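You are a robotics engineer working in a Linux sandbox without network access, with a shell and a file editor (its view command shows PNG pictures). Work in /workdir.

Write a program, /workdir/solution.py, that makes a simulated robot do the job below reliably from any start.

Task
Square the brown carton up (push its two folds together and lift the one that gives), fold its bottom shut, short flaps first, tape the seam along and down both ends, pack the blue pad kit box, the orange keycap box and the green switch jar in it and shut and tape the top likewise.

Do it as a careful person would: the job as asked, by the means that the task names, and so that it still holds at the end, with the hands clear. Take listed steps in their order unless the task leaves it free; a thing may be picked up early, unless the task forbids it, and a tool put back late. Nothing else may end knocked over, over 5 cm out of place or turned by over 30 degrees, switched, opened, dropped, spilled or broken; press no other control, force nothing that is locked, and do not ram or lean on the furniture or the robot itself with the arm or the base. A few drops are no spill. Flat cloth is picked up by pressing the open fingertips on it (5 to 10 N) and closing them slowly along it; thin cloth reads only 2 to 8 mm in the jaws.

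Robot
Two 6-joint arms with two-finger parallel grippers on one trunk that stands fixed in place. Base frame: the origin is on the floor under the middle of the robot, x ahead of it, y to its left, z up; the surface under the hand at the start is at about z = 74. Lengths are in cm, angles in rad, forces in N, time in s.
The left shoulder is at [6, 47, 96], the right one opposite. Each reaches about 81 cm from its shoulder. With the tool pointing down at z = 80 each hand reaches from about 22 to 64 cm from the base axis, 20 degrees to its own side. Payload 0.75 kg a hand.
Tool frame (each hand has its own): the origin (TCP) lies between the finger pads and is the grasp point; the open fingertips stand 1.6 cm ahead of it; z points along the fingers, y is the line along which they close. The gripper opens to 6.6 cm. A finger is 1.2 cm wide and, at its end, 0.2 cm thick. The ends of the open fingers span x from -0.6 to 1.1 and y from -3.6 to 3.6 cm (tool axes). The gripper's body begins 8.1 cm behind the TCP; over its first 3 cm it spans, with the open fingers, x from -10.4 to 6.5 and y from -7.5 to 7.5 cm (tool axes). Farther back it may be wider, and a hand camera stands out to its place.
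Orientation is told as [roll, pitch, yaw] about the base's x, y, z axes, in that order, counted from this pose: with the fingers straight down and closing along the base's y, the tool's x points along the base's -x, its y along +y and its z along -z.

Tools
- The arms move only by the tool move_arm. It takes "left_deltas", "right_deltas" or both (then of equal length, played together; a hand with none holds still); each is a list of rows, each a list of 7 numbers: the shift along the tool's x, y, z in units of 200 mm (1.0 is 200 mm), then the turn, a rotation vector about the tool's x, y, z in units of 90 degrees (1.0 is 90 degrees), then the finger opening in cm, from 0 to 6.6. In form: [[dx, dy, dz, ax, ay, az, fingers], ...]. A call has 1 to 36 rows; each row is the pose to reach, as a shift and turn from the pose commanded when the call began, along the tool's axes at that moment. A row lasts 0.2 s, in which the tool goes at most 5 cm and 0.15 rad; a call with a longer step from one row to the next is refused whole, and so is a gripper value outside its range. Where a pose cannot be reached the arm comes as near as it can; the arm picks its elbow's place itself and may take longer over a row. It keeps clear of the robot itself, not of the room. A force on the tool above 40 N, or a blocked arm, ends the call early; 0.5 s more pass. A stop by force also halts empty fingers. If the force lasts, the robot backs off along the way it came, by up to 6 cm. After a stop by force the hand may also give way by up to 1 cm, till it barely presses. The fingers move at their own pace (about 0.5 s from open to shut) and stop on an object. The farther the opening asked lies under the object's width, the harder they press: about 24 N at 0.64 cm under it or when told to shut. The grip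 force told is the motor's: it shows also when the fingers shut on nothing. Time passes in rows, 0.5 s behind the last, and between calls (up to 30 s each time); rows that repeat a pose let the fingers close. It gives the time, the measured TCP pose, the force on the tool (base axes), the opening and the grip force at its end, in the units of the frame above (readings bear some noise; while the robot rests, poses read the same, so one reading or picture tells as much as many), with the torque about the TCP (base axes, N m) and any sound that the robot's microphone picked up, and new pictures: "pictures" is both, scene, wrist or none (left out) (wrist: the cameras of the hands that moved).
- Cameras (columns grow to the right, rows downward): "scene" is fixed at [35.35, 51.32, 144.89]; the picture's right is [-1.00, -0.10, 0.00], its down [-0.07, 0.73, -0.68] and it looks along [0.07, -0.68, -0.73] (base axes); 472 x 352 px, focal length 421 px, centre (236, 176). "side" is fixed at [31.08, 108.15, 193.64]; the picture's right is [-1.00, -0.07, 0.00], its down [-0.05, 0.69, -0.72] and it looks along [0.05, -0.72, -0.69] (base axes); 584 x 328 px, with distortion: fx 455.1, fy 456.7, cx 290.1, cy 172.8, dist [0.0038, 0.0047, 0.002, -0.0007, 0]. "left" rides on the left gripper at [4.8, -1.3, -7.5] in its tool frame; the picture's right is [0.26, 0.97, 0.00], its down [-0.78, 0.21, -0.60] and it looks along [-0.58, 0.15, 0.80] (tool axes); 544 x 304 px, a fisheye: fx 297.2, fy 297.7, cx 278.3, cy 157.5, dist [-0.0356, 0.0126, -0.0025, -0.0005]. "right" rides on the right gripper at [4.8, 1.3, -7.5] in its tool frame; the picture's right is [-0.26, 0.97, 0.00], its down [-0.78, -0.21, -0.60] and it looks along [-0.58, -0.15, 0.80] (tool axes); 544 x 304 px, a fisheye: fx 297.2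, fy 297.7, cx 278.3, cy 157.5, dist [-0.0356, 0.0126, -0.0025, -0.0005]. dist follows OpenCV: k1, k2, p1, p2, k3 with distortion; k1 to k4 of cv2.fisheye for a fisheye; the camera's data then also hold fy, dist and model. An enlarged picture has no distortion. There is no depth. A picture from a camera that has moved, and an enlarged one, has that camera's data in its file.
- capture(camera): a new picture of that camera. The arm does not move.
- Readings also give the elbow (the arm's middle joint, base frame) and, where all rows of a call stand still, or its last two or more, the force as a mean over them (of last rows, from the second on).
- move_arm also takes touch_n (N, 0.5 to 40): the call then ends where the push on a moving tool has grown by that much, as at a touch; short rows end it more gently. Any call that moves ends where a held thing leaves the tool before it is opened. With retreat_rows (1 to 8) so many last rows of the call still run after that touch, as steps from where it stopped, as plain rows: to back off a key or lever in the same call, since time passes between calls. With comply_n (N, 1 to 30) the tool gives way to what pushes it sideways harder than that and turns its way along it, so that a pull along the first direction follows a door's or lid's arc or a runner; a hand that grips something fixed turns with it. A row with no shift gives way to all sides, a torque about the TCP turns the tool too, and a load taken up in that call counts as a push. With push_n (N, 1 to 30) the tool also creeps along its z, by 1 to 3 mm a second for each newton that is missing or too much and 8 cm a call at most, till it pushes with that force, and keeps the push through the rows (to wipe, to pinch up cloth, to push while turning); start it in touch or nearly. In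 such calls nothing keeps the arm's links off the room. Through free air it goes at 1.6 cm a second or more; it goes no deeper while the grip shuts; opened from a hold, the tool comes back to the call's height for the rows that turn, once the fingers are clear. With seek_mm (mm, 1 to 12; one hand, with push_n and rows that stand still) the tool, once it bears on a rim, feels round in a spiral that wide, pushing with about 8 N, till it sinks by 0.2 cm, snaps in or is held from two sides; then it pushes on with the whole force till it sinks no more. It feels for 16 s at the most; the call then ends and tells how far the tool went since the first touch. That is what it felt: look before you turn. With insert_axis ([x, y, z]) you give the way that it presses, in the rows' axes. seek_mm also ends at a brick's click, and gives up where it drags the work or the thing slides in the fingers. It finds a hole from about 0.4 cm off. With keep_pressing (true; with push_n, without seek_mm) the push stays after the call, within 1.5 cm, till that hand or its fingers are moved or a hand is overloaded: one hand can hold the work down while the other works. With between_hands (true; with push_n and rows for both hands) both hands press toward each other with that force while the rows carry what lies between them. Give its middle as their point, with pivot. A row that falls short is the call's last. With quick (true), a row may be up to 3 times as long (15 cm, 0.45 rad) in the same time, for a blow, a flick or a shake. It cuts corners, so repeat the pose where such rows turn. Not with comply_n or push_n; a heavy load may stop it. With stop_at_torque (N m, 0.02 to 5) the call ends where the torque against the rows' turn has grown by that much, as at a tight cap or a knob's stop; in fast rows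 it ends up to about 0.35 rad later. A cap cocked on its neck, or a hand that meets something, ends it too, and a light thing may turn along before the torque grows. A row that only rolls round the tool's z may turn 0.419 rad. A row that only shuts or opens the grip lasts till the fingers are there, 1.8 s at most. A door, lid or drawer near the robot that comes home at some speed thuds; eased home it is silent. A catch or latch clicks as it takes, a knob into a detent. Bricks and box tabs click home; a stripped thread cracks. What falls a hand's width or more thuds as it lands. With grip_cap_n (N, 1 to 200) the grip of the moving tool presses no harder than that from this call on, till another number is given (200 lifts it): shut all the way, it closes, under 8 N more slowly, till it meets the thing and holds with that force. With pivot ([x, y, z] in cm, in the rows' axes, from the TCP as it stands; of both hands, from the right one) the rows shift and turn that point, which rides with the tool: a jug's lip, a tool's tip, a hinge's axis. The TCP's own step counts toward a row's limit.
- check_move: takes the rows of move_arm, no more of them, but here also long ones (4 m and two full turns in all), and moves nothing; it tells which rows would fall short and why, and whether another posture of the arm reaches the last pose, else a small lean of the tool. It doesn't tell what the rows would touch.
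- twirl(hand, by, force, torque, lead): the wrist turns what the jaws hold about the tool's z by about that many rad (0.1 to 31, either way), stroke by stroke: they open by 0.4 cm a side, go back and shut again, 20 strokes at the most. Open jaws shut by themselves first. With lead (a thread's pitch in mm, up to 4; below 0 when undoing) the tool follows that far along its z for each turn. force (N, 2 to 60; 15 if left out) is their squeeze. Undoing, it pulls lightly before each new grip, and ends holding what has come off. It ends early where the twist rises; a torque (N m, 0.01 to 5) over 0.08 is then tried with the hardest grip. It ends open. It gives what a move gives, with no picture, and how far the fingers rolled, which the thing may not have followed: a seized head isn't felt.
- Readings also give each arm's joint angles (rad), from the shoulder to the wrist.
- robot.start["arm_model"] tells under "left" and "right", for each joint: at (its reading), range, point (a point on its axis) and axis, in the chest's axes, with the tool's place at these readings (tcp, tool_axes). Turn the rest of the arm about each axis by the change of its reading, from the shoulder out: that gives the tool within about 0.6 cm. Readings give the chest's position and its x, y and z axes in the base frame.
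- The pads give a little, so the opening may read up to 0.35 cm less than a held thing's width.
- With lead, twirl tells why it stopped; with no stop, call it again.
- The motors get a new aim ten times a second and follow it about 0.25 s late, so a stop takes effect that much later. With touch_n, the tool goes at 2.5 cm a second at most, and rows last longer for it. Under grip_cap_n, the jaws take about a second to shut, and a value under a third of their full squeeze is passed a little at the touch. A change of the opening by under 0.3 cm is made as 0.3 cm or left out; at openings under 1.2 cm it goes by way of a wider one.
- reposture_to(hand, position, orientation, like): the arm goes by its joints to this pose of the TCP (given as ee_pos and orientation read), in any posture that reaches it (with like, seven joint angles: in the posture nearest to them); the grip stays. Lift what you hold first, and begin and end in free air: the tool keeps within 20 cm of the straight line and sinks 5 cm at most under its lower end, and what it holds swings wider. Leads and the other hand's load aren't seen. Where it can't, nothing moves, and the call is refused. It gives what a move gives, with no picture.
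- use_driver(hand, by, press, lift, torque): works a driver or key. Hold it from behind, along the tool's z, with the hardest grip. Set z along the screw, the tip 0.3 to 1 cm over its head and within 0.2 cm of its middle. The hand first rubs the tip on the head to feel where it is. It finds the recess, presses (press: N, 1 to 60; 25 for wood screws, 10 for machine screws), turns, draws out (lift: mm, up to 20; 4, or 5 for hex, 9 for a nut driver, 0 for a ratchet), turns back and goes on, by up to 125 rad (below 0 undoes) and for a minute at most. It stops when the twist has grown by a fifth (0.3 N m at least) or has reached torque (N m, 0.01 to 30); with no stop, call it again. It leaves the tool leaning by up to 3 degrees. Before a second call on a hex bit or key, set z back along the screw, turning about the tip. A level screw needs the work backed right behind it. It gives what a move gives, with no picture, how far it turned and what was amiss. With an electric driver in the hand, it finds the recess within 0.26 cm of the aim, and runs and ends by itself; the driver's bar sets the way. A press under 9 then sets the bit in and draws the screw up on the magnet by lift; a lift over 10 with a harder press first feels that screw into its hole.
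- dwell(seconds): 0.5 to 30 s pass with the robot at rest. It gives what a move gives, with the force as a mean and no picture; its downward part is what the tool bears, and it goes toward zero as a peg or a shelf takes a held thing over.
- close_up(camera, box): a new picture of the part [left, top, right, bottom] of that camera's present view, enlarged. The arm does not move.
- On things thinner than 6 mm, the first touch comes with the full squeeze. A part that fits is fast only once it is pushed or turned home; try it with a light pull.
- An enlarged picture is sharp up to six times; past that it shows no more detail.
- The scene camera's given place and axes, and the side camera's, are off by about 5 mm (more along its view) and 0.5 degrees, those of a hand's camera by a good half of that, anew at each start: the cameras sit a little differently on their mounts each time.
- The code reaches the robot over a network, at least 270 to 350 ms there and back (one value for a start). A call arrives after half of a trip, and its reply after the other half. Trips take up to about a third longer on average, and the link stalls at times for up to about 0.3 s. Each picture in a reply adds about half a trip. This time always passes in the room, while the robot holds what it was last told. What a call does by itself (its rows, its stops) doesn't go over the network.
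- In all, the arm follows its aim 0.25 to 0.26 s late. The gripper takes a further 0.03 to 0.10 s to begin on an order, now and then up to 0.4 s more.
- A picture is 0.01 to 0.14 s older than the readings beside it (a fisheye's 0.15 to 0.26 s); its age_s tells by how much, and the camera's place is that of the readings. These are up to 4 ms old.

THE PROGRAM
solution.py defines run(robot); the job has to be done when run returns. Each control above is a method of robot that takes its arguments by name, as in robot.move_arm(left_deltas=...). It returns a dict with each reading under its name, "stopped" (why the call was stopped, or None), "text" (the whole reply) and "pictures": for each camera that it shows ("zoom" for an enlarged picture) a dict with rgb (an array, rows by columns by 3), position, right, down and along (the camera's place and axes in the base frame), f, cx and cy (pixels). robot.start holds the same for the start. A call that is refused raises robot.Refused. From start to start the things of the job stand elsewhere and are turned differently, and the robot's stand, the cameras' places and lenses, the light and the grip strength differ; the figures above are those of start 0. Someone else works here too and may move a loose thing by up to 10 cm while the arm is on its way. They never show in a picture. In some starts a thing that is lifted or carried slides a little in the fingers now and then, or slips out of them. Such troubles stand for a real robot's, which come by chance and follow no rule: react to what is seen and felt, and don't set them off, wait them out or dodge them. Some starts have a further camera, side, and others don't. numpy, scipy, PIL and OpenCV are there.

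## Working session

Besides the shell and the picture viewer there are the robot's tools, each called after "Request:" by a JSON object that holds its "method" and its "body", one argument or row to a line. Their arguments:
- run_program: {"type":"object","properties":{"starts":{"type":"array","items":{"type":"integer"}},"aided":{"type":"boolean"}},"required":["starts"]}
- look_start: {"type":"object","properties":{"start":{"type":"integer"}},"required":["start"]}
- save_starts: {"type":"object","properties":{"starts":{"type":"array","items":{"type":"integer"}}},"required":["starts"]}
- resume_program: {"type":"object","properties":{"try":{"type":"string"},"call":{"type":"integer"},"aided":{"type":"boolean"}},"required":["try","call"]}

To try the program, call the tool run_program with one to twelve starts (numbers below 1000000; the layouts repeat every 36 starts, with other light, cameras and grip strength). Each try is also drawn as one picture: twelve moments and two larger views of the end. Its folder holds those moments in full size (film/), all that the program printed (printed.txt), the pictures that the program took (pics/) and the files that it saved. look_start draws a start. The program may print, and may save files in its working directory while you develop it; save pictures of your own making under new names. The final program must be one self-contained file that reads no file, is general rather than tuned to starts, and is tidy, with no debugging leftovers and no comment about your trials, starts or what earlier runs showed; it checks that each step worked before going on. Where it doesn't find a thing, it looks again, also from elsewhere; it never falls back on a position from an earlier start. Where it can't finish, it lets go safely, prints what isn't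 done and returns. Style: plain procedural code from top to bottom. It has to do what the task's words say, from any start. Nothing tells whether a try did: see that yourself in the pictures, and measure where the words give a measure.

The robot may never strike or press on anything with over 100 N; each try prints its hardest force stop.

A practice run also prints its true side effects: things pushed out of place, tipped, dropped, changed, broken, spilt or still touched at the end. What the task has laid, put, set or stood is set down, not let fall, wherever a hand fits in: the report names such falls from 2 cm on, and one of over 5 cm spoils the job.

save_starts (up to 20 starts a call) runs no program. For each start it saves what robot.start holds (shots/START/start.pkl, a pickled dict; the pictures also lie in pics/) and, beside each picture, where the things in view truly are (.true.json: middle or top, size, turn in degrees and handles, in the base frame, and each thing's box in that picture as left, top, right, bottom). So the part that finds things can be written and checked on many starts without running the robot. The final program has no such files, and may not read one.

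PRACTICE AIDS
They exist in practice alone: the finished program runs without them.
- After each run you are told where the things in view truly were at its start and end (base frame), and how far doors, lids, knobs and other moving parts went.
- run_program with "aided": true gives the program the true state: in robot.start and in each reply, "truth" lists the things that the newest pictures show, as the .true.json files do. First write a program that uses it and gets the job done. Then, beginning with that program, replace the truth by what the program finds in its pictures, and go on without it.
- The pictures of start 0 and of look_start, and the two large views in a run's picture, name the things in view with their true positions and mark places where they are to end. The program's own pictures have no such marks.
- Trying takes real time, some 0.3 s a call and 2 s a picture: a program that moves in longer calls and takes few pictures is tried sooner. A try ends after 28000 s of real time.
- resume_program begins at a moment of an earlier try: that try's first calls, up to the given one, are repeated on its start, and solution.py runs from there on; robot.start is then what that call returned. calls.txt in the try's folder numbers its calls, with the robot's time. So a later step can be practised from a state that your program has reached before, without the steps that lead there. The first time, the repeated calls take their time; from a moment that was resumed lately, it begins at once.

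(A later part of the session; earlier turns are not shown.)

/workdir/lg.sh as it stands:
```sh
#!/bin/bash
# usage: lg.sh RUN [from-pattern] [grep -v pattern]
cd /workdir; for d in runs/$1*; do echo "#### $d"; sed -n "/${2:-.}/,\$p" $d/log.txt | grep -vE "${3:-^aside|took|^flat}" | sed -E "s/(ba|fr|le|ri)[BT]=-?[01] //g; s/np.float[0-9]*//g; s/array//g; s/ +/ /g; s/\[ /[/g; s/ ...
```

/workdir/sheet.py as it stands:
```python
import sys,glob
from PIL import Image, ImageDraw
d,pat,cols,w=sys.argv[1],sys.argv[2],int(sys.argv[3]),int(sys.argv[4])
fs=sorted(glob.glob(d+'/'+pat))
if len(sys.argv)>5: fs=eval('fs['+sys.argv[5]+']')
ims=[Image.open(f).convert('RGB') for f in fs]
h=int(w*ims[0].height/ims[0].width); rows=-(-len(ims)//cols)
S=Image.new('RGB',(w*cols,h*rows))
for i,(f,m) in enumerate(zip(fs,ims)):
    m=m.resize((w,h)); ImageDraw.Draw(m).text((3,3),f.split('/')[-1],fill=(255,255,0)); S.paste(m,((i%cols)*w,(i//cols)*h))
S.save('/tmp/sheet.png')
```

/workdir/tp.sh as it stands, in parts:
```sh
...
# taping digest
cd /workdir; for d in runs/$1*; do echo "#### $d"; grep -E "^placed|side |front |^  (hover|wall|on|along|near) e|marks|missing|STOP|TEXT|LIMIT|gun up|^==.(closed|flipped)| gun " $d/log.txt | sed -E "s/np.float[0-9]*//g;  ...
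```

```bash
cd /workdir && ./lg.sh 095 . "TEXT|LIMIT" | cut -c1-150 | head -70; ./lg.sh 096 | cut -c1-170
```

```text
#### runs/095_start202
resumed 092_start202 == ready call 552 t=856
placed? [-0.9 -0.1] -3
== ready call 552 t=856
 #1 gun (([51.8, -51.4]), -4, 0) err [-0.7 0.1] 2 tilt 0
 #2 gun (([54.2, -52.7]), -3, 0) err [1.7 -1.2] 3 tilt 0
 #3 gun (([54.6, -52.2]), -1, 0) err [2.1 -0.7] 5 tilt 0
 gun up r p=[48.8 -53.9 86.3] err=[-0.1 -0.1 -0.6] F=[6 0 -7] o=2.18 g=32.4
 #4 side 0.96 [13.3 0.1 3 -1.5 12.4] share 0.81 err [0.2 1.3 0.5 -3.2 0.4]
 #5 side 0.96 [15 -0.1 1.5 -0.5 17.7] share 0.78 err [0 1.1 0.6 -3 -0.5]
 hand share 0.84
 hand error [-3.8 0.4 -2.1 0.5 0.6 0.3] [45.9 44.8]
 hold l p=[27.4 -4.9 94.2] err=[-0.2 -0.6 1.9] F=[0 -1 11] o=3.94 g=0.1
hold: t=962 c=[34.6 -6.2 86.6] az=162 w=[0 0 -1] baB=87 frB=89 leB=90 leW=90 riB=91 
 #7 front [14.4 -1.4 1 1.4 17.3] share 0.00 err [-0.7 -0.1 0.1 -1.7 -1 ]
 #8 front [14.1 0.1 0.8 -0.1 16.6] share 0.00 err [-0.8 0.2 0.2 -2.6 -1.6]
 hover e=[-0.1 0.1 -0.3] F=[6 6 -1] roller [14.8 0.1 0.5 1.9 17.7] box [0.5 0 -0.6]
== hover call 639 t=977
 wall e=[2.2 -0.8 -0.2] F=[12 5 -1] roller [12.8 -0.6 -6.6 3.4 12.8] box [0.5 0 -0.6]
 rips 8.7 0.8 1 1 2
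 on e=[1.9 -0.8 0.2] F=[9 2 -2] roller [12.7 -0.8 -1.5 2.9 17.1] box [0.3 -0.2 -1.9]
 on e=[0.7 -0.1 2.7] F=[-4 -5 7] roller [10 0.6 1 1 12.8] box [0.3 -0.2 -1.9]
 #9 front [9.1 0.6 1.2 -1.1 11.5] share 0.00 err [-0.9 0 0.2 -2.1 -1.3]
 along e=[0.7 -0.2 2.8] F=[5 3 12] roller [4.6 -0.7 1 0.8 13.3] box [0.3 -0.2 -1.9]
 along e=[0.8 0 3.1] F=[4 2 14] roller [-6.5 -1.5 1 1.9 13.7] box [0.3 -0.2 -1.9]
== taped call 665 t=1035
 #10 gun (([50.9, -51.8]), -7, 0) err [-0.7 0 ] 2 tilt 0
 gun off home [-2.1 0 ] -2
 #11 standing [33.8 -6 -18.2 89.8 90 90 90 90 ] share 0.78
 err [-0.5 0.3 1.1 -0.6 -0.7 -0.6 -0.4 -0.3] w [0 0 -1]
 marks 24 25 25 26 | 86 85 83 82 82 82 80 77 75 73 71 68 65 62 58 54 65 79 79 79 46 6 0 0 | 0 0 0 0
closed: t=1094 c=[34.3 -6.3 86.6] az=161 w=[0 0 -1] baB=90 frB=90 leB=91 leW=90 riB=91 
missing ['seam', 'near end']
== closed call 705 t=1094
placed? [-1.2 0 ] 176
 press l p=[28.3 1.7 93.8] err=[0.1 -0.1 0.6] F=[-1 0 10] o=0.0 g=26.0
 press r p=[39.5 -13.6 93.5] err=[-0.1 -0.1 0.7] F=[0 2 12] o=0.0 g=25.6
 dragged l p=[38.1 2.7 93.9] err=[-0.4 -0.4 0.7] F=[-8 7 4] o=0.0 g=26.1
 dragged r p=[32.6 -15.1 93.6] err=[1.1 -0.4 0.8] F=[7 4 6] o=0.0 g=25.6
 #13 standing [34 -6.2 109.9 89.7 90 90 90 90 ] share 0.72
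 err [-1 0.4 0.5 -0.8 -0.4 -0.7 -0.3 -0.3] w [0 0 -1]
placed? [-1 -0.2] 124
 press l p=[26.9 -0.3 93.8] err=[0.2 -0.3 0.6] F=[2 -1 10] o=0.0 g=22.1
 press r p=[41.6 -11.9 93.6] err=[0.3 0.2 1 ] F=[1 -1 14] o=0.0 g=25.4
 dragged l p=[36.2 2.9 93.8] err=[-0.5 -0.7 0.6] F=[-7 7 5] o=0.0 g=22.6
 dragged r p=[34.3 -15.6 93.7] err=[1 -0.2 1.1] F=[7 2 7] o=0.0 g=25.1
 #14 standing [34.7 -6.6 52.8 89.1 90 90 90 90 ] share 0.75
 err [-0.4 0.5 0.5 -1.3 -0.2 -0.7 -0.3 -0.3] w [0 0 -1]
placed? [-0.3 -0.6] 67
 press l p=[35.4 2.9 93.8] err=[0.2 -0.3 0.6] F=[0 1 8] o=0.0 g=25.5
 press r p=[34.6 -16 93.5] err=[0.2 -0.1 0.9] F=[1 -1 15] o=0.0 g=25.4
 dragged l p=[40.9 1.7 93.9] err=[0.2 0 0.6] F=[-8 9 4] o=0.0 g=26.2
 dragged r p=[30.4 -13.5 93.5] err=[0.9 -0.3 0.9] F=[-1 -8 6] o=0.0 g=26.0
 #15 standing [34.9 -6 21.5 88.7 90 90 90 90 ] share 0.78
 err [-0.6 0.5 1.1 -1.7 0 -0.7 -0.3 -0.3] w [0 0 -1]
placed? [-0.1 0 ] 36
 press l p=[40.3 1.8 93.8] err=[0.3 -0.4 0.6] F=[-1 -3 8] o=0.0 g=25.7
 press r p=[30.1 -13.6 93.5] err=[0 0 0.9] F=[-1 -2 16] o=0.0 g=26.2
 dragged l p=[44.4 -2.3 93.9] err=[0.8 0.4 0.7] F=[-7 13 4] o=0.0 g=25.6
 dragged r p=[27.6 -9.1 93.5] err=[0.9 -0.3 1 ] F=[-2 -11 8] o=0.0 g=25.8
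 #16 standing [35.1 -5.7 -9.1 89.6 90 90 90 90 ] share 0.77
 err [-0.5 0.5 0.7 -0.8 0 -0.7 -0.3 -0.3] w [0 0 -1]
placed? [0.1 0.3] 5
== ready call 816 t=1258
 #17 gun (([50.8, -51.9]), -7, 0) err [-0.8 -0.1] 2 tilt 0
 #18 gun (([53.4, -53.2]), -6, 0) err [1.8 -1.4] 3 tilt 0
 #19 gun (([53.7, -52.6]), -4, 0) err [2.1 -0.8] 5 tilt 0
 gun up r p=[47.3 -53.9 86.5] err=[-0.5 0 -0.4] F=[0 1 -9] o=2.18 g=31.6
 #20 side 0.87 [13.2 1.1 1.9 -4.4 11.9] share 0.79 err [-0.1 0.2 0 -1.8 -0.2]
 #21 side 0.84 [15 -0.1 1.5 -0.7 17.7] share 0.75 err [-0.1 0.2 -0.1 -2.7 -0.3]
#### runs/096_start199
 #1 standing [40.9 3.7 -17 87.4 86.5 87.3 29.7 -14.9] share 0.84
 err [-0.2 0.6 0.4 -5.2 0.9 -1.4 0.7 -0.1] w [0 0 -1]
 #2 standing [40.9 3.7 -17 87.4 86.6 87.5 29.2 -14.8] share 0.79
 err [-0.2 0.6 0.4 -5.2 1 -1.2 0.2 0 ] w [0 0 -1]
 [36] dc=(0.4,-0.5) daz=-0 sh=87 | l 29 tip r=4.9 a=25 s=-0.3 e=(-0.2,0.1,0.1) o=4.2
 [48] dc=(0.5,-0.6) daz=-1 sh=87 | l 29 tip r=5.1 a=33 s=-0.4 e=(-0.3,0.2,0.7) o=4.2
 [62] dc=(0.4,-0.8) daz=-1 sh=87 | l 41 tip r=4.8 a=48 s=-0.4 e=(-0.3,0.2,1.0) o=3.5
 [78] dc=(0.5,-1.8) daz=-1 sh=87 | l 46 tip r=3.5 a=56 s=-0.2 e=(-0.4,0.5,1.4) o=2.6
 [94] dc=(0.5,-2.9) daz=-1 sh=87 | l 44 tip r=1.2 a=72 s=-0.4 e=(-0.3,0.6,1.6) o=0.0
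 [99] dc=(0.5,-3.0) daz=-1 sh=87 | l 37 tip r=0.7 a=89 s=-0.4 e=(-0.3,0.8,1.8) o=0.0
 [-15] dc=(0.9,-2.9) daz=0 sh=88 tip=3 | r -2 tip r=4.9 a=5 s=0.4 e=(-0.7,-0.5,0.1) o=4.5
 [-15] dc=(0.8,-2.9) daz=0 sh=88 tip=4 | r 4 tip r=5.0 a=10 s=0.4 e=(-0.8,-0.9,0.1) o=4.5
 [5] dc=(1.0,-2.6) daz=0 sh=88 tip=6 | r 18 tip r=5.8 a=21 s=0.4 e=(-1.2,-1.4,0.1) o=4.3
 [5] dc=(1.1,-2.5) daz=0 sh=88 tip=6 | r 21 tip r=5.9 a=24 s=0.5 e=(-1.3,-1.9,0.3) o=4.3
 [5] dc=(1.1,-2.5) daz=0 sh=88 tip=6 | r 22 tip r=6.0 a=25 s=0.5 e=(-1.3,-2.3,0.4) o=4.3
 [15] dc=(1.1,-2.4) daz=0 sh=89 tip=7 | r 27 tip r=6.1 a=29 s=0.4 e=(-1.6,-2.8,0.4) o=4.3
 [15] dc=(1.1,-2.1) daz=0 sh=88 tip=5 | r 31 tip r=5.9 a=30 s=0.5 e=(-1.6,-3.2,0.4) o=4.3
 [25] dc=(0.8,-1.9) daz=-2 sh=87 tip=4 | r 44 tip r=6.0 a=39 s=0.8 e=(-1.2,-2.5,0.2) o=4.3
 [36] dc=(0.7,-2.1) daz=-2 sh=87 | r 55 tip r=6.8 a=50 s=1.4 e=(-0.7,-1.7,0.5) o=4.2
 [36] dc=(0.7,-2.1) daz=-2 sh=87 | r 56 tip r=6.7 a=49 s=1.4 e=(-0.5,-1.1,0.5) o=4.2
 [36] dc=(0.7,-2.3) daz=-2 sh=87 | r 54 tip r=7.0 a=49 s=1.4 e=(-0.5,-0.5,0.7) o=4.2
 [48] dc=(0.8,-2.6) daz=-2 sh=88 | r 66 tip r=7.5 a=60 s=1.1 e=(-0.4,-0.2,0.6) o=4.2
 [62] dc=(0.7,-2.7) daz=-2 sh=88 | r 73 tip r=7.8 a=66 s=0.8 e=(-0.2,-0.2,1.0) o=3.6
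 [78] dc=(0.7,-3.1) daz=-2 sh=88 | r 83 tip r=8.3 a=79 s=0.8 e=(-0.0,-0.1,1.1) o=2.5
 [93] dc=(0.7,-3.3) daz=-2 sh=88 | r 90 tip r=8.6 a=87 s=0.9 e=(0.2,0.0,1.4) o=1.5
 [93] dc=(0.8,-3.4) daz=-2 sh=88 | r 90 tip r=8.7 a=87 s=0.9 e=(0.4,0.2,1.6) o=1.4
 #3 standing [40.1 -0.1 -18.5 88.1 87.1 85.5 28.2 51.1] share 0.80
 err [-0.3 0.7 0.1 -3.9 -1.4 -2.1 -0.8 0 ] w [0 0 -1]
placed? [1.6 4.2] 1
 press l p=[35.3 7.7 93.4] err=[0.6 0 1.7] F=[-2 5 18] o=0.0 g=25.3
 press r p=[45.7 -7.5 93.8] err=[0.2 0.4 1.6] F=[-1 -1 15] o=0.0 g=25.8
 dragged l p=[34.3 3.9 92.8] err=[0.9 0.1 1 ] F=[-4 9 7] o=0.0 g=25.9
 dragged r p=[44.2 -11.9 93.5] err=[0.7 0.5 1.3] F=[7 7 7] o=0.0 g=25.5
 #4 standing [37.2 -5.2 -9 88.1 88.6 85.4 28.6 53.4] share 0.87
 err [-0.2 0.4 0.1 -3.9 0 -2.3 -0.3 0.3] w [0 0 -1]
placed? [-1.3 -1 ] 11
 press l p=[30.7 1 93.8] err=[0 -0.6 2 ] F=[-1 0 16] o=0.0 g=25.8
 press r p=[43.7 -11.4 93.7] err=[0 0.6 1.5] F=[-1 -1 16] o=0.0 g=26.4
 dragged l p=[33.8 3.9 92.8] err=[0.1 0 1.1] F=[1 -2 3] o=0.0 g=26.2
 dragged r p=[43.8 -11.8 93.8] err=[0.4 0.7 1.5] F=[6 7 10] o=0.0 g=25.7
 #5 standing [37.3 -6.6 -7.9 87.7 89.5 86.7 33.9 53.5] share 0.84
 err [-0.2 0.4 0.1 -4.9 0.2 -2.9 -0.5 0.3] w [0 0 -1]
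placed? [-1.2 -2.3] 12
 press l p=[30.6 -0.6 93.2] err=[0 -0.8 1.5] F=[0 -3 12] o=0.0 g=24.4
 press r p=[44.4 -12.6 93.8] err=[0.4 0.6 2 ] F=[-1 2 18] o=0.0 g=25.8
 dragged l p=[32.9 3.1 93.1] err=[-0.7 -0.9 1.4] F=[0 -5 5] o=0.0 g=24.5
 dragged r p=[44.4 -12.2 93.8] err=[1 0.2 2 ] F=[-3 -6 11] o=0.0 g=25.3
 #6 standing [37.3 -6 -9.1 88 89.4 85.2 43.8 53 ] share 0.83
 err [-0.1 0.3 -0.2 -4 0.8 -3.1 -2.1 -0.2] w [0 0 -1]
placed? [-1.2 -1.8] 11
 press l p=[30.8 0.2 93.2] err=[0.1 -0.6 1.5] F=[1 -1 11] o=0.0 g=25.7
 press r p=[43.8 -12.2 93.8] err=[0 0.5 2 ] F=[0 1 17] o=0.0 g=22.8
 dragged l p=[32.9 2.9 93.3] err=[-0.7 -1.1 1.6] F=[0 -5 9] o=0.0 g=25.8
 dragged r p=[43.9 -12 93.8] err=[0.5 0.4 2 ] F=[4 2 14] o=0.0 g=23.0
 #7 standing [37.3 -5.9 -9.5 87.8 88.8 85.4 45.9 53.3] share 0.85
 err [-0.1 0.3 -0.3 -4.3 0.2 -3.1 -2.1 0.1] w [0 0 -1]
placed? [-1.2 -1.7] 10
 press l p=[30.7 0.3 93 ] err=[-0.1 -0.7 1.3] F=[0 0 11] o=0.0 g=25.2
 press r p=[44 -11.9 93.8] err=[0.2 0.8 1.5] F=[1 0 16] o=0.0 g=25.2
 dragged l p=[32.8 2.7 93.3] err=[-0.8 -1.3 1.6] F=[0 -6 8] o=0.0 g=25.1
 dragged r p=[44 -11.8 93.8] err=[0.6 0.7 1.5] F=[6 4 12] o=0.0 g=25.3
 #8 standing [37.3 -5.8 -11.3 87.8 88.8 85.6 48.4 53 ] share 0.88
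 err [0 0.3 -0.3 -4.4 0.1 -3 -1.9 -0.2] w [0 0 -1]
placed? [-1.2 -1.6] 9
 press l p=[31.3 0.7 93.1] err=[0.3 -0.6 1.4] F=[0 -2 10] o=0.0 g=25.3
 press r p=[44 -12.4 93.8] err=[0.4 0.4 2 ] F=[0 1 15] o=0.0 g=25.5
 dragged l p=[33 2.6 93.2] err=[-0.6 -1.4 1.5] F=[1 -9 7] o=0.0 g=25.7
 dragged r p=[44.1 -12.1 93.8] err=[0.8 0.3 2 ] F=[-4 -5 7] o=0.0 g=25.5
 #9 standing [37.8 -4.9 -15.1 87.8 90.9 86.9 48.6 52.2] share 0.84
 err [-0.1 0.3 -0.1 -4.8 1.3 -2.2 -1.9 -1 ] w [0 0 -1]
placed? [-0.7 -0.6] 5
END []
```

```bash
cd /workdir && sed -n '1,/== cleared/p' runs/090_start191/log.txt | sed -E 's/np.float[0-9]*//g; s/array//g; s/ +/ /g' | cut -c1-150; awk '{printf "%s:%s ",$1,substr($4,1,4)}' runs/089_start191/calls.txt | cut -c1-1500; python3 sheet.py runs/089_start191/pics '0[0-9][0-9]_left*png' 4 400
```

```text
 #1 tube [ 41.1 -8.8 -102.5 3.5] share 0.89
 err [ 0.3 -0. 0.1 1.5] w [ 1. -0.2 -0. ]
 #3 blue (([27.4, 15. ]), 83, 5.4) err [1. 0.4] 0
 #3 orang (([37.1, 20.9]), 85, 4.8) err [0.6 0.6] 1
 #3 green (([49.8, 15.7]), 0, 5.0) err [-0.1 1. ] 0
 #3 gun (([ 50. , -49.3]), -12, 0) None
edge 17.3 19
 #4 blue (([26.6, 14.6]), 80, 5.4) err [0.2 0. ] -3
 #5 blue (([26.6, 14.3]), 80, 5.4) err [ 0.2 -0.3] -3
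 took blue l p=[26.4 14.3 78. ] err=[-0.1 0.3 -0.6] F=[ 0. -3. -7.] o=5.45 g=9.4
aside blue [26.6 14.3] [33.4 33. ]
 #6 blue (([33.5, 34.3]), 3, 5.4) err [0.2 0.9] 0
 #7 orang (([36.6, 20.6]), 82, 4.8) err [0.1 0.3] -2
 #8 orang (([36.7, 20.1]), 82, 4.8) err [ 0.2 -0.2] -2
 took oran l p=[36.4 19.9 77.3] err=[-0.2 0.1 -0.5] F=[ 3. -2. -6.] o=4.72 g=9.7
aside oran [36.7 20.1] [37.4 25. ]
 #9 orang (([37.7, 25.8]), 5, 4.8) err [0.4 0.6] -1
== cleared call 86 t=121
1:repo 2:repo 3:move 4:move 5:repo 6:repo 7:capt 8:capt 9:capt 10:move 11:repo 12:repo 13:capt 14:capt 15:move 16:repo 17:repo 18:capt 19:capt 20:move 21:repo 22:move 23:repo 24:move 25:move 26:move 27:move 28:capt 29:move 30:move 31:move 32:capt 33:move 34:move 35:move 36:repo 37:capt 38:move 39:move 40:repo 41:move 42:capt 43:move 44:capt 45:move 46:move 47:move 48:move 49:move 50:move 51:move 52:move 53:move 54:move 55:move 56:repo 57:capt 58:move 59:move 60:repo 61:move 62:capt 63:move 64:capt 65:move 66:move 67:move 68:move 69:move 70:repo 71:capt 72:move 73:move 74:repo 75:move 76:move 77:move 78:move 79:capt 80:move 81:capt 82:move 83:move 84:move 85:move 86:move 87:repo 88:capt 89:move 90:move 91:repo 92:move 93:move 94:move 95:move 96:capt 97:move 98:capt 99:move 100:move 101:move 102:move 103:move 104:repo 105:capt 106:move 107:move 108:repo 109:repo 110:capt 111:capt 112:capt 113:move 114:move 115:move 116:move 117:move 118:move 119:move 120:move 121:move 122:move 123:move 124:move 125:move 126:move 127:move 128:move 129:move 130:repo 131:repo 132:capt 133:capt 134:capt 135:move 136:move 137:move 138:move 139:move 140:move 141:move 142:move 143:move 144:move 145:move 146:move 147:move 148:move 149:move 150:move 151:move 152:move 153:move 154:move 155:move 156:move 157:move 158:move 159:move 160:move 161:move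 162:move 163:repo 164:repo 165:capt 166:capt 167:capt 168:move 169:move 170:move 171:move 172:move 173:move 174:move 175:move 176:move 177:move 178:move 179:mo
```

View /tmp/sheet.png

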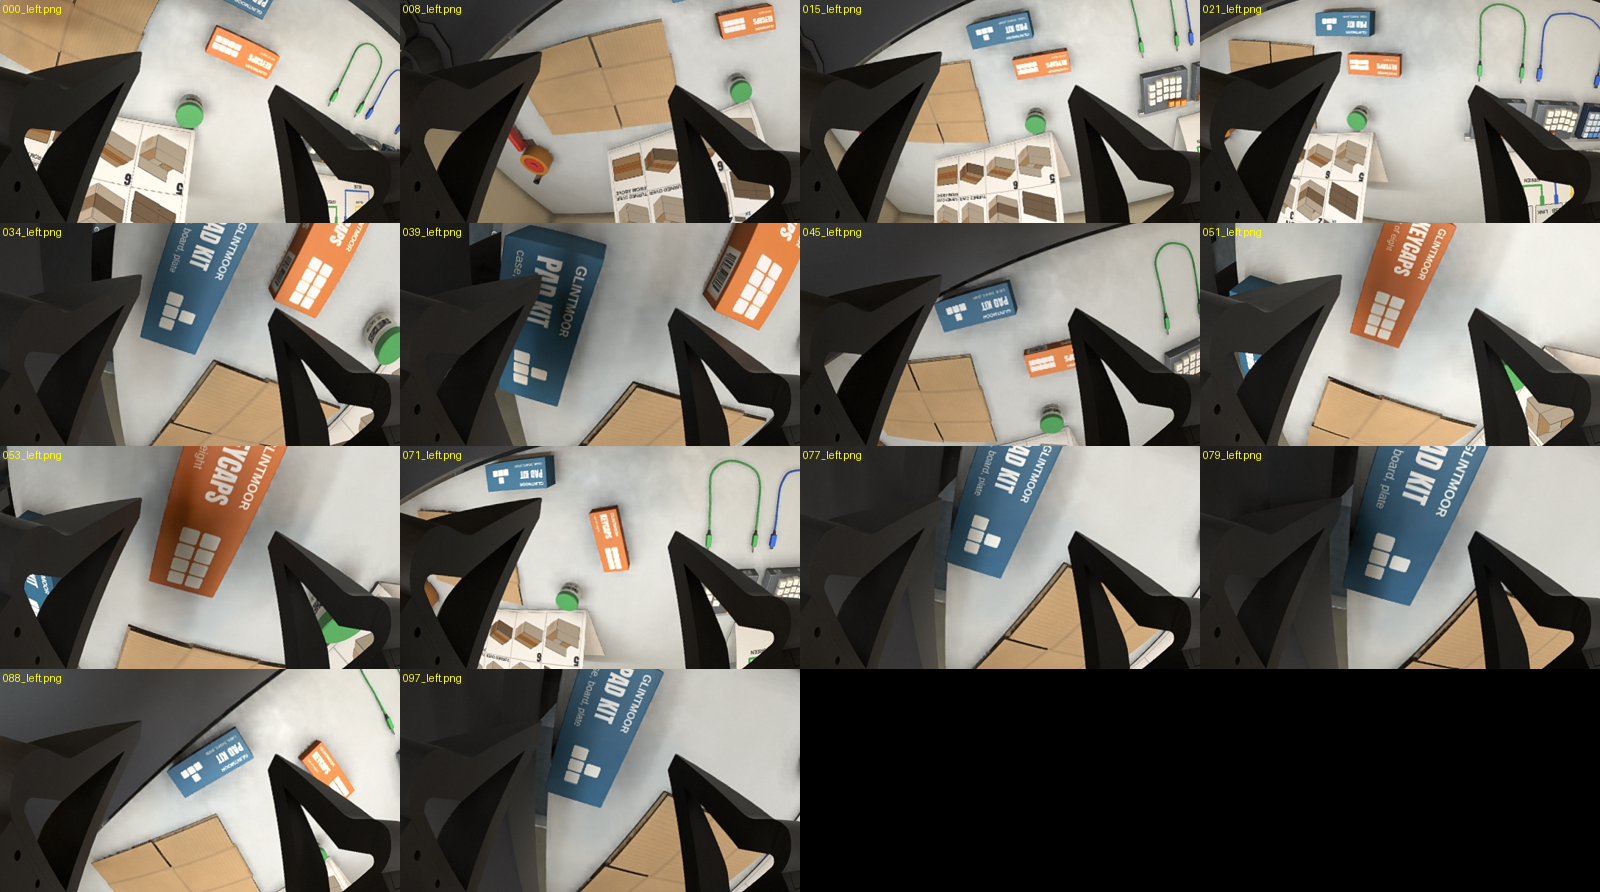

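```bash
cd /workdir; wc -l src/*.py; cat src/c_job.py | sed -n 1,330p
```

```text
   305 src/a_motion.py
   343 src/b_find.py
   154 src/b_truth.py
   246 src/b_vision.py
  1098 src/c_job.py
    44 src/d_main.py
    72 src/devhead.py
    21 src/t_probe.py
    21 src/t_x.py
  2304 total


# ---------------------------------------------------------------- looking round

PACK_PITCH = 16
PACK_LEANS = [(PACK_PITCH, 0)]
ANY_LEANS = [(pitch, tilt) for tilt in (0, 8, -8, 14, -14) for pitch in (0, 10, -10, 20, -20, 30, -30, 40, -40)]
GUN_STOP = 36.0
FLIP_ROLL = {'left': 10, 'right': 35}
UPRIGHT, SPREAD, CREASED, SHUT = np.array([(0, 0, 0, 0), (0, 0, -30, -30), (90, 90, 50, 50), (90, 90, 90, 90)])


def work_place(end):
    """Where the carton stands while that end is shut: its middle, its seam's direction and the height of its top."""
    x = max(35, min(S['edge'] + 7.5, 36), S['edge'] + 5.5)
    if end == 'bottom':
        return vec(x, -6 + 0.5 * (x - 35), TABLE), way(-14 - 1.7 * (x - 35)), TABLE + FLAP + WALL + BOARD
    return vec(x, -2.5, TABLE), way(-14 - 0.8 * (x - 35)), TABLE + WALL + 2 * BOARD + 0.1


def look_at(c, height):
    """Both hands' cameras look down at a place from either side."""
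    eyes = {h: vec(np.clip(c[0] - 20, 14, 24), SIDE[h] * max(SIDE[h] * c[1] + 19, 8), TABLE + 39.5 + 0.8 * height) for h in HANDS}
    go_clear(**{h: look_pose(h, eyes[h], at(c, TABLE + height)) for h in HANDS})
    return look('left', 'right', 'scene')


def find_tube(c, u=None):
    """The lying carton: its front wall's middle, its direction and the angle at its left fold; and the views of it."""
    for shift, widest in zip(vec((0, -5, 0), (5, -9, 0), (-3, 2, 0)), (40, 88, 88)):
        views = look_at(c + shift, 3)
        yaws, search = (np.arange(-widest, widest + 1, 8) - 90, 22) if u is None else (heading(u) + np.arange(-16, 17, 8), 8)
        x, share, errors = see_tube(views, c, yaws, search)
        told_tube(x, share)  #dev
        if share > 0.5:
            learn(views, errors)
            break
        u = None
    need(share > 0.3, 'the lying carton is not found')
    return at(x, TABLE), way(x[2]), x[3], views


def find_standing(c, f, top, *states):
    """The standing carton, its flaps being about as in one of these states: its place, direction and flap angles; and the views of it."""
    for shift, search, spins in ((0, 6, [0]), (3, 12, [0]), (-3, 16, [0, 45, 90, -45])):
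        views = look_at(c + shift * f, top - TABLE - 5)
        fits = [see_standing(views, c, turn(UP, spin) @ f, flaps, 0 if top > TABLE + WALL + FLAP else 90, search) for flaps in states for spin in spins]
        x, share, errors = best_fit(views, standing, BROWN, fits)
        told_standing(x, share)  #dev
        if share > 0.45:
            learn(views, errors)
            S['carton'] = x
            return at(x, TABLE), way(x[2]), x[4:8], list(map(corrected, views, errors))
    raise Failed('the carton does not stand as it should')


def find_item(name, views=()):
    """Looks for a thing in these views, then where it last lay, then all over the table."""
    seen = next(filter(None, (spot_item(view, name) for view in views)), None)
    last = [S['items'][name][0]] if name in S['items'] else []
    for p in last + [vec(x, y, TABLE) for x, y in ((38, 18), (54, 16), (42, 34), (54, 0), (32, 6))]:
        if not seen:
            go_clear(left=look_pose('left', vec(np.clip(p[0] - 16, 18, 36), max(p[1], 10) + 8, TABLE + 36), p))
            seen = spot_item(*look('left'), name)
    need(seen, f'the {name} is not found')
    told_item(name, seen)  #dev
    S['items'][name] = seen


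def find_gun(views=()):
    """Looks for the tape gun in these views, then where it last lay, then all over the table's right side, turning to whatever is red."""
    seen = next(filter(None, map(spot_gun, views)), None)
    last = [S['lies'][0]] if 'lies' in S else []
    for p in last + [vec(x, y, TABLE) for x, y in ((44, -52), (28, -52), (28, -36), (44, -34), (58, -44), (50, -66), (30, -22))]:
        for _ in range(0 if seen else 3):
            go_clear(right=look_pose('right', vec(np.clip(p[0] - 16, 20, 38), p[1] + 3, TABLE + 36), p))
            view, = look('right')
            seen, before = spot_gun(view) or seen, p
            p = seen[0] if seen else np.mean(red_patches(view) or [p], 0)
            if np.linalg.norm(p - before) < 4:
                break
    need(seen, 'the tape gun is not found')
    told_gun(seen)  #dev
    S['lies'] = seen
    return seen


def survey():
    """Finds the carton, the things to pack, the tape gun and the free part of the table."""
    c, u, _, views = find_tube(vec(41, -9, TABLE))
    views = views[:2]
    for eyes in ({'left': ((21, 27, 120), (42, 10)), 'right': ((24, -40, 118), (46, -46))},
                 {'left': ((24, 36, 120), (44, 28)), 'right': ((22, -18, 118), (33, -18))}):
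        go_clear(**{h: look_pose(h, vec(*eye), at(target, TABLE)) for h, (eye, target) in eyes.items()})
        views += look(*HANDS)
    for name in ITEMS:
        find_item(name, views[2::2])
    S['home'] = find_gun(views[3:4])[:2]
    bare = bare_table(views)
    S['edge'] = table_edge(bare)
    log('edge', S['edge'], EDGES[int(os.getcwd().split('start')[-1]) % 36])  #dev
    S['free'] = bare | (clearance([item_outline(*item) for item in S['items'].values()] + [outline(c, u, -11, 26, -13, 13)]) < 3.5)
    S['free'][:int(2 * S['edge'])] = 0
    return c, u


# ---------------------------------------------------------------- the three things to pack

def hover(tcp, r, height):
    """Above a grasp, and so far back that the hand's camera keeps the thing in view."""
    return tcp + height / r[2, 2] * r[:, 2] + 0.35 * (height - 3.4) * unit(at(r[:, 0], 0)), r


def off_carton(tcp, r):
    """Whether the hand, coming down to this pose, passes the spread flaps of the carton that is being packed."""
    place, f, _ = work_place('top')
    hull = tcp + HAND_HULL @ r.T - place
    return np.all((hull @ np.cross(UP, f) > 14) | (abs(hull @ f) > 14.5))


def item_grasps(p, along, size, leans):
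    """The poses of the left hand that take the thing across its width, the most natural first."""
    length, width, height = size
    natural = heading(shoulder('left') - p)
    ways = [heading(along), heading(along) + 180] if length > width else natural + np.arange(0, 360, 30)
    for pitch, tilt in leans:
        for az in sorted(ways, key=lambda a: abs(wrap(a - natural))):
            r = turn(way(az), tilt) @ axes(-UP - tan(pitch) * way(az), way(az))
            depth, ahead = (2.3, 1.3) if length > width else (1.8, 0.2)
            tcp = tip(at(p, TABLE + max(height - depth, 0.7)) - ahead * pitch / PACK_PITCH * way(az), r)[0]
            if reachable('left', tcp, r) and reachable('left', tcp + 8 * UP, r):
                yield tcp, r


def packable(p, along, size):
    return any(off_carton(*grasp) for grasp in item_grasps(p, along, size, PACK_LEANS))


def holding(name):
    return -0.7 < opening('left') - S['items'][name][2][1] < 0.4


def take_item(name, leans):
    """Looks again and again on the way down, grips the thing and lifts it; gives the grasp, or None if it has to be tried anew."""
    p, along, size = S['items'][name]
    grasps = sorted(item_grasps(p, along, size, leans), key=lambda grasp: 'carton' in S and not off_carton(*grasp))
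    if not grasps:
        return None
    tcp, r = grasps[0]
    go_clear(left=within_reach('left', at(hover(tcp, r, 8)[0], 99), r))
    for height, slack in ((8, 3), (3.4, 1.3)):
        move(left=within_reach('left', *hover(tcp, r, height)))
        settle(['left'])
        seen = see_item(*look('left'), name, [p], [heading(along)], [size], 3)
        told_item(name, seen)  #dev
        if not seen or np.linalg.norm(seen[0] - p) > slack:
            move(left=within_reach('left', *hover(tcp, r, 10)))
            return None
        m = turn(UP, wrap(heading(seen[1]) - heading(along), 180) * (size[0] > size[1]))
        tcp, r, p, along = seen[0] + m @ (tcp - p), m @ r, seen[0], m @ along
        S['items'][name] = (p, along, size)
    if not move(left=[hover(tcp, r, 3.2), (tcp, r)], step=1.2) and held_up('left') < 1:
        fingers(0, ['left'], grip_cap_n=12)
        move(left=(tcp + 1.5 * UP, r), step=1)
    st('took ' + name[:4], ['left'])  #dev
    if holding(name):
        return tcp, r
    move(left=(tcp + 0.3 * UP, r) if opening('left') < 6 else (None, None))
    fingers(OPEN, ['left'], grip_cap_n=200)
    return None


def outline(c, u, a0, a1, b0, b1):
    n = np.cross(UP, u)
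    return np.array([(c + a * u + b * n)[:2] for a, b in ((a0, b0), (a1, b0), (a1, b1), (a0, b1))])


def item_outline(p, along, size, more=0.0):
    a, b = size[0] / 2, size[1] / 2 + more
    return outline(p, along, -a, a, -b, b)


def clearance(shapes, free=1):
    """A map, two cells to the cm, of the distance from these outlines (below zero inside them) and from what is not free."""
    free = np.ones((200, 300), np.uint8) * free
    for shape in shapes:
        cv2.fillConvexPoly(free, cv2.convexHull(np.round((shape + (0, 75))[:, ::-1] * 2).astype(np.int32)), 0)
    return (cv2.distanceTransform(free, cv2.DIST_L2, 5) - cv2.distanceTransform(1 - free, cv2.DIST_L2, 5)) / 2


def least(field, shape):
    t = np.linspace(0, 1, 8)[:, None, None]
    cells = np.round((shape * t + np.roll(shape, 1, 0) * (1 - t) + (0, 75)).reshape(-1, 2) * 2).astype(int)
    return field[np.clip(cells[:, 0], 0, 199), np.clip(cells[:, 1], 0, 299)].min()


def work_room(c, u, goal):
    """The outlines that the carton and the hands will sweep."""
    right = way(-90)
    zones = [np.vstack([outline(c, u, -11.5, 26.5, -13, 13), outline(goal, right, -11.5, 26.5, -13, 13)]),
             outline(goal, right, -17, 26, -13.5, 13.5), outline(goal, right, -26.5, 0, -6.5, 0.5)]
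    for place, f, _ in map(work_place, ('bottom', 'top')):
        zones += [outline(place, f, -15, 19, -10, 10), outline(place, f, -3.5, 3.5, 0, 23)]
    return zones + [outline(place, f, -17, 17, 0, 17.5)]


def better_spots(name, zones, carton):
    """Free spots, the best first, for a thing that lies in these zones or cannot be packed from where it is; none if it may stay."""
    needed, (p, along, size) = clearance(zones), S['items'][name]
    now = least(needed, item_outline(p, along, size)) if packable(p, along, size) else -99
    taken = clearance([item_outline(*item, 0.5) for other, item in S['items'].items() if other != name] + [carton], S['free'])
    spots = []
    for q in [vec(x, y, TABLE) for x in range(24, 60) for y in range(8, 44) if now < -0.5]:
        for direction in map(way, (0, 45, 90, 135) if size[0] > size[1] else [0]):
            room = least(taken, item_outline(q, direction, size, 1.0))
            free = least(needed, item_outline(q, direction, size)) if room > 1 else now
            if free > now + 1:
                far = max(np.linalg.norm((q - shoulder('left'))[:2]) - 53, 0)
                spots.append((min(free, 2) + 0.5 * min(room, 2.5) - 0.3 * far - 0.02 * np.linalg.norm(q - p), q, direction))
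    return [spot[1:] for spot in sorted(spots, key=lambda spot: -spot[0])]


def placings(item, grasp, spots):
    """The poses within reach that set the held thing down on one of these spots, so that it can be packed from there."""
    (p, along, size), (tcp, r) = item, grasp
    for spot, direction in spots:
        if packable(spot, direction, size):
            turns = [turn(UP, heading(direction) - heading(along) + k) for k in range(0, 360, 180 if size[0] > size[1] else 30)]
            for end, m in sorted(((spot + m @ (tcp - p), m @ r) for m in turns), key=lambda e: abs(joints('left', *e)[5])):
                if reachable('left', end, m) and reachable('left', end + 6 * UP, m) and ('carton' not in S or off_carton(end, m)):
                    yield end, m


def set_aside(name, spots):
    """Carries a thing to one of these spots, or back if the way is blocked, and looks where it lies."""
    if not any(packable(*spot, S['items'][name][2]) for spot in spots):
        return log('no spot', name[:4], S['items'][name][0]) if spots else None  #dev
        #final return
    grasp = take_item(name, ANY_LEANS)
    if grasp:
        (p, along, size), (tcp, r) = S['items'][name], grasp
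        goals = next(placings(S['items'][name], grasp, spots), grasp), grasp
        log('aside', name[:4], p[:2], goals[0][0][:2])  #dev
        move(left=(tcp + 6 * UP, r), step=2)
        for end, m in goals:
            if holding(name) and not (travel(left=(end + 6 * UP, m)) or move(left=(end + 2.5 * UP, m), step=2)):
                break
        if holding(name):
            settle(['left'])
            move(left=(end - 0.2 * UP, m), step=1)
        end, m = pose('left')
        S['items'][name] = (at(end + m @ r.T @ (p - tcp), TABLE), way(heading(m @ r.T @ along)), size)
        fingers(OPEN, ['left'], grip_cap_n=200)
        move(left=within_reach('left', end + 10 * UP, m))
    find_item(name)


def clear_room(zones, carton):
    for name in list(ITEMS) * 4:
        set_aside(name, better_spots(name, zones, carton))


def put_in(name, grasp, c, f):
    """Lowers the thing across the carton onto its floor, the hand leaning so that it clears the walls; a little aside if it is held up."""
    l, (tcp, r) = np.cross(UP, f), grasp
    width = S['items'][name][2][1]
    end = {'blue pad kit box': -1, 'orange keycap box': 1}.get(name, 0)
    inside = r.T @ (S['items'][name][0] - tcp)
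    m = turn(l, -17 * end) @ axes(-UP - tan(PACK_PITCH) * l, l)
    foot = at(c, TABLE + 2 * BOARD) + (end * (4 + width / 2) * f + width / 2 * sin(17) * UP if end else 0.3 * f - 2 * l - BOARD * UP)

    def carry(height, inward=3.0):
        return within_reach('left', foot + height * UP - end * inward * f - m @ inside, m)

    move(left=[(tcp + 8 * UP, r), within_reach('left', at(tcp, 98), r)])
    if holding(name):
        travel(left=carry(20))
    if holding(name):
        move(left=carry(16), step=1.5)
        settle(['left'])
        for by in (0, 1, -2, 2.8, -1.8):
            foot = foot + by * (0.8 * l if end else 1.2 * f)
            blocked = any(move(left=carry(*s), step=1.2) or held_up('left') > 1.7 for s in ((12,), (7,), (3,), (1.2,), (1.2, 0)))
            st('in', ['left']); DEV.get('zoom') and (told_in(c, f), zoom('in', c + 9 * UP, 16), shot('in', 'left'))  #dev
            if not blocked or not holding(name):
                break
        move(left=pose('left') if blocked else carry(-0.2, 0), step=0.6)
        st('down', ['left']); DEV.get('zoom') and told_in(c, f)  #dev
        fingers(min(OPEN, width + 1.2), ['left'], grip_cap_n=200)
        DEV.get('zoom') and (told_in(c, f), zoom('open', c + 9 * UP, 16))  #dev
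        move(left=[shifted('left', 3 * UP - 1.2 * end * f), carry(10, 2), carry(19, 2)], step=2)
    fingers(OPEN, ['left'], grip_cap_n=200)


def pack(c, f, top):
    """Packs the things one by one, each until it shows inside the carton; gives the carton's place and flap angles."""
    c, f, flaps, views = find_standing(c, f, top, SPREAD)
    for name in ITEMS:
        for _ in range(6):
            find_item(name)
            set_aside(name, better_spots(name, [outline(c, f, -17, 17, -17, 16)], outline(c, f, -12, 12, -12, 12)))
            grasp = take_item(name, PACK_LEANS)
            if grasp:
                put_in(name, grasp, c, f)
                c, f, flaps, views = find_standing(c, f, top, SPREAD)
                told_packed(c, f)  #dev
                if shows_inside(views, c, f, name):
                    del S['items'][name]
                    break
        need(name not in S['items'], f'the {name} is not packed')
        mark('packed')  #dev
    return c, f, flaps


# ---------------------------------------------------------------- squaring the carton

def squaring_place(gun, nose):
    """Where the flat carton has to lie so that the right hand, leaning at its fold, keeps off the tape gun."""
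    roll, handle = (gun + turn(UP, heading(nose)) @ p for p in (GUN_ROLL, vec(-10, -0.75, 0)))
    x = max(np.clip(roll[0] - 5.5, 37, 39), S['edge'] + 9)
    return vec(x, max(-9, roll[1] + (38 if roll[0] > 40 else 46), min(handle[1] + 42, -2)), TABLE)


def finger_on(hand, p, spot):
    """The pose that has the shut fingers' end at p, leaning as far as it takes to reach spot."""
    out = at(spot - shoulder(hand), 0)
    lean = np.clip(3 * (np.linalg.norm(out) - 50) + 0.75 * (spot[2] - TABLE), 0, 24)
    return tip(p, axes(tan(lean) * unit(out) - UP, SIDE[hand] * np.cross(out, UP)), 0)
```

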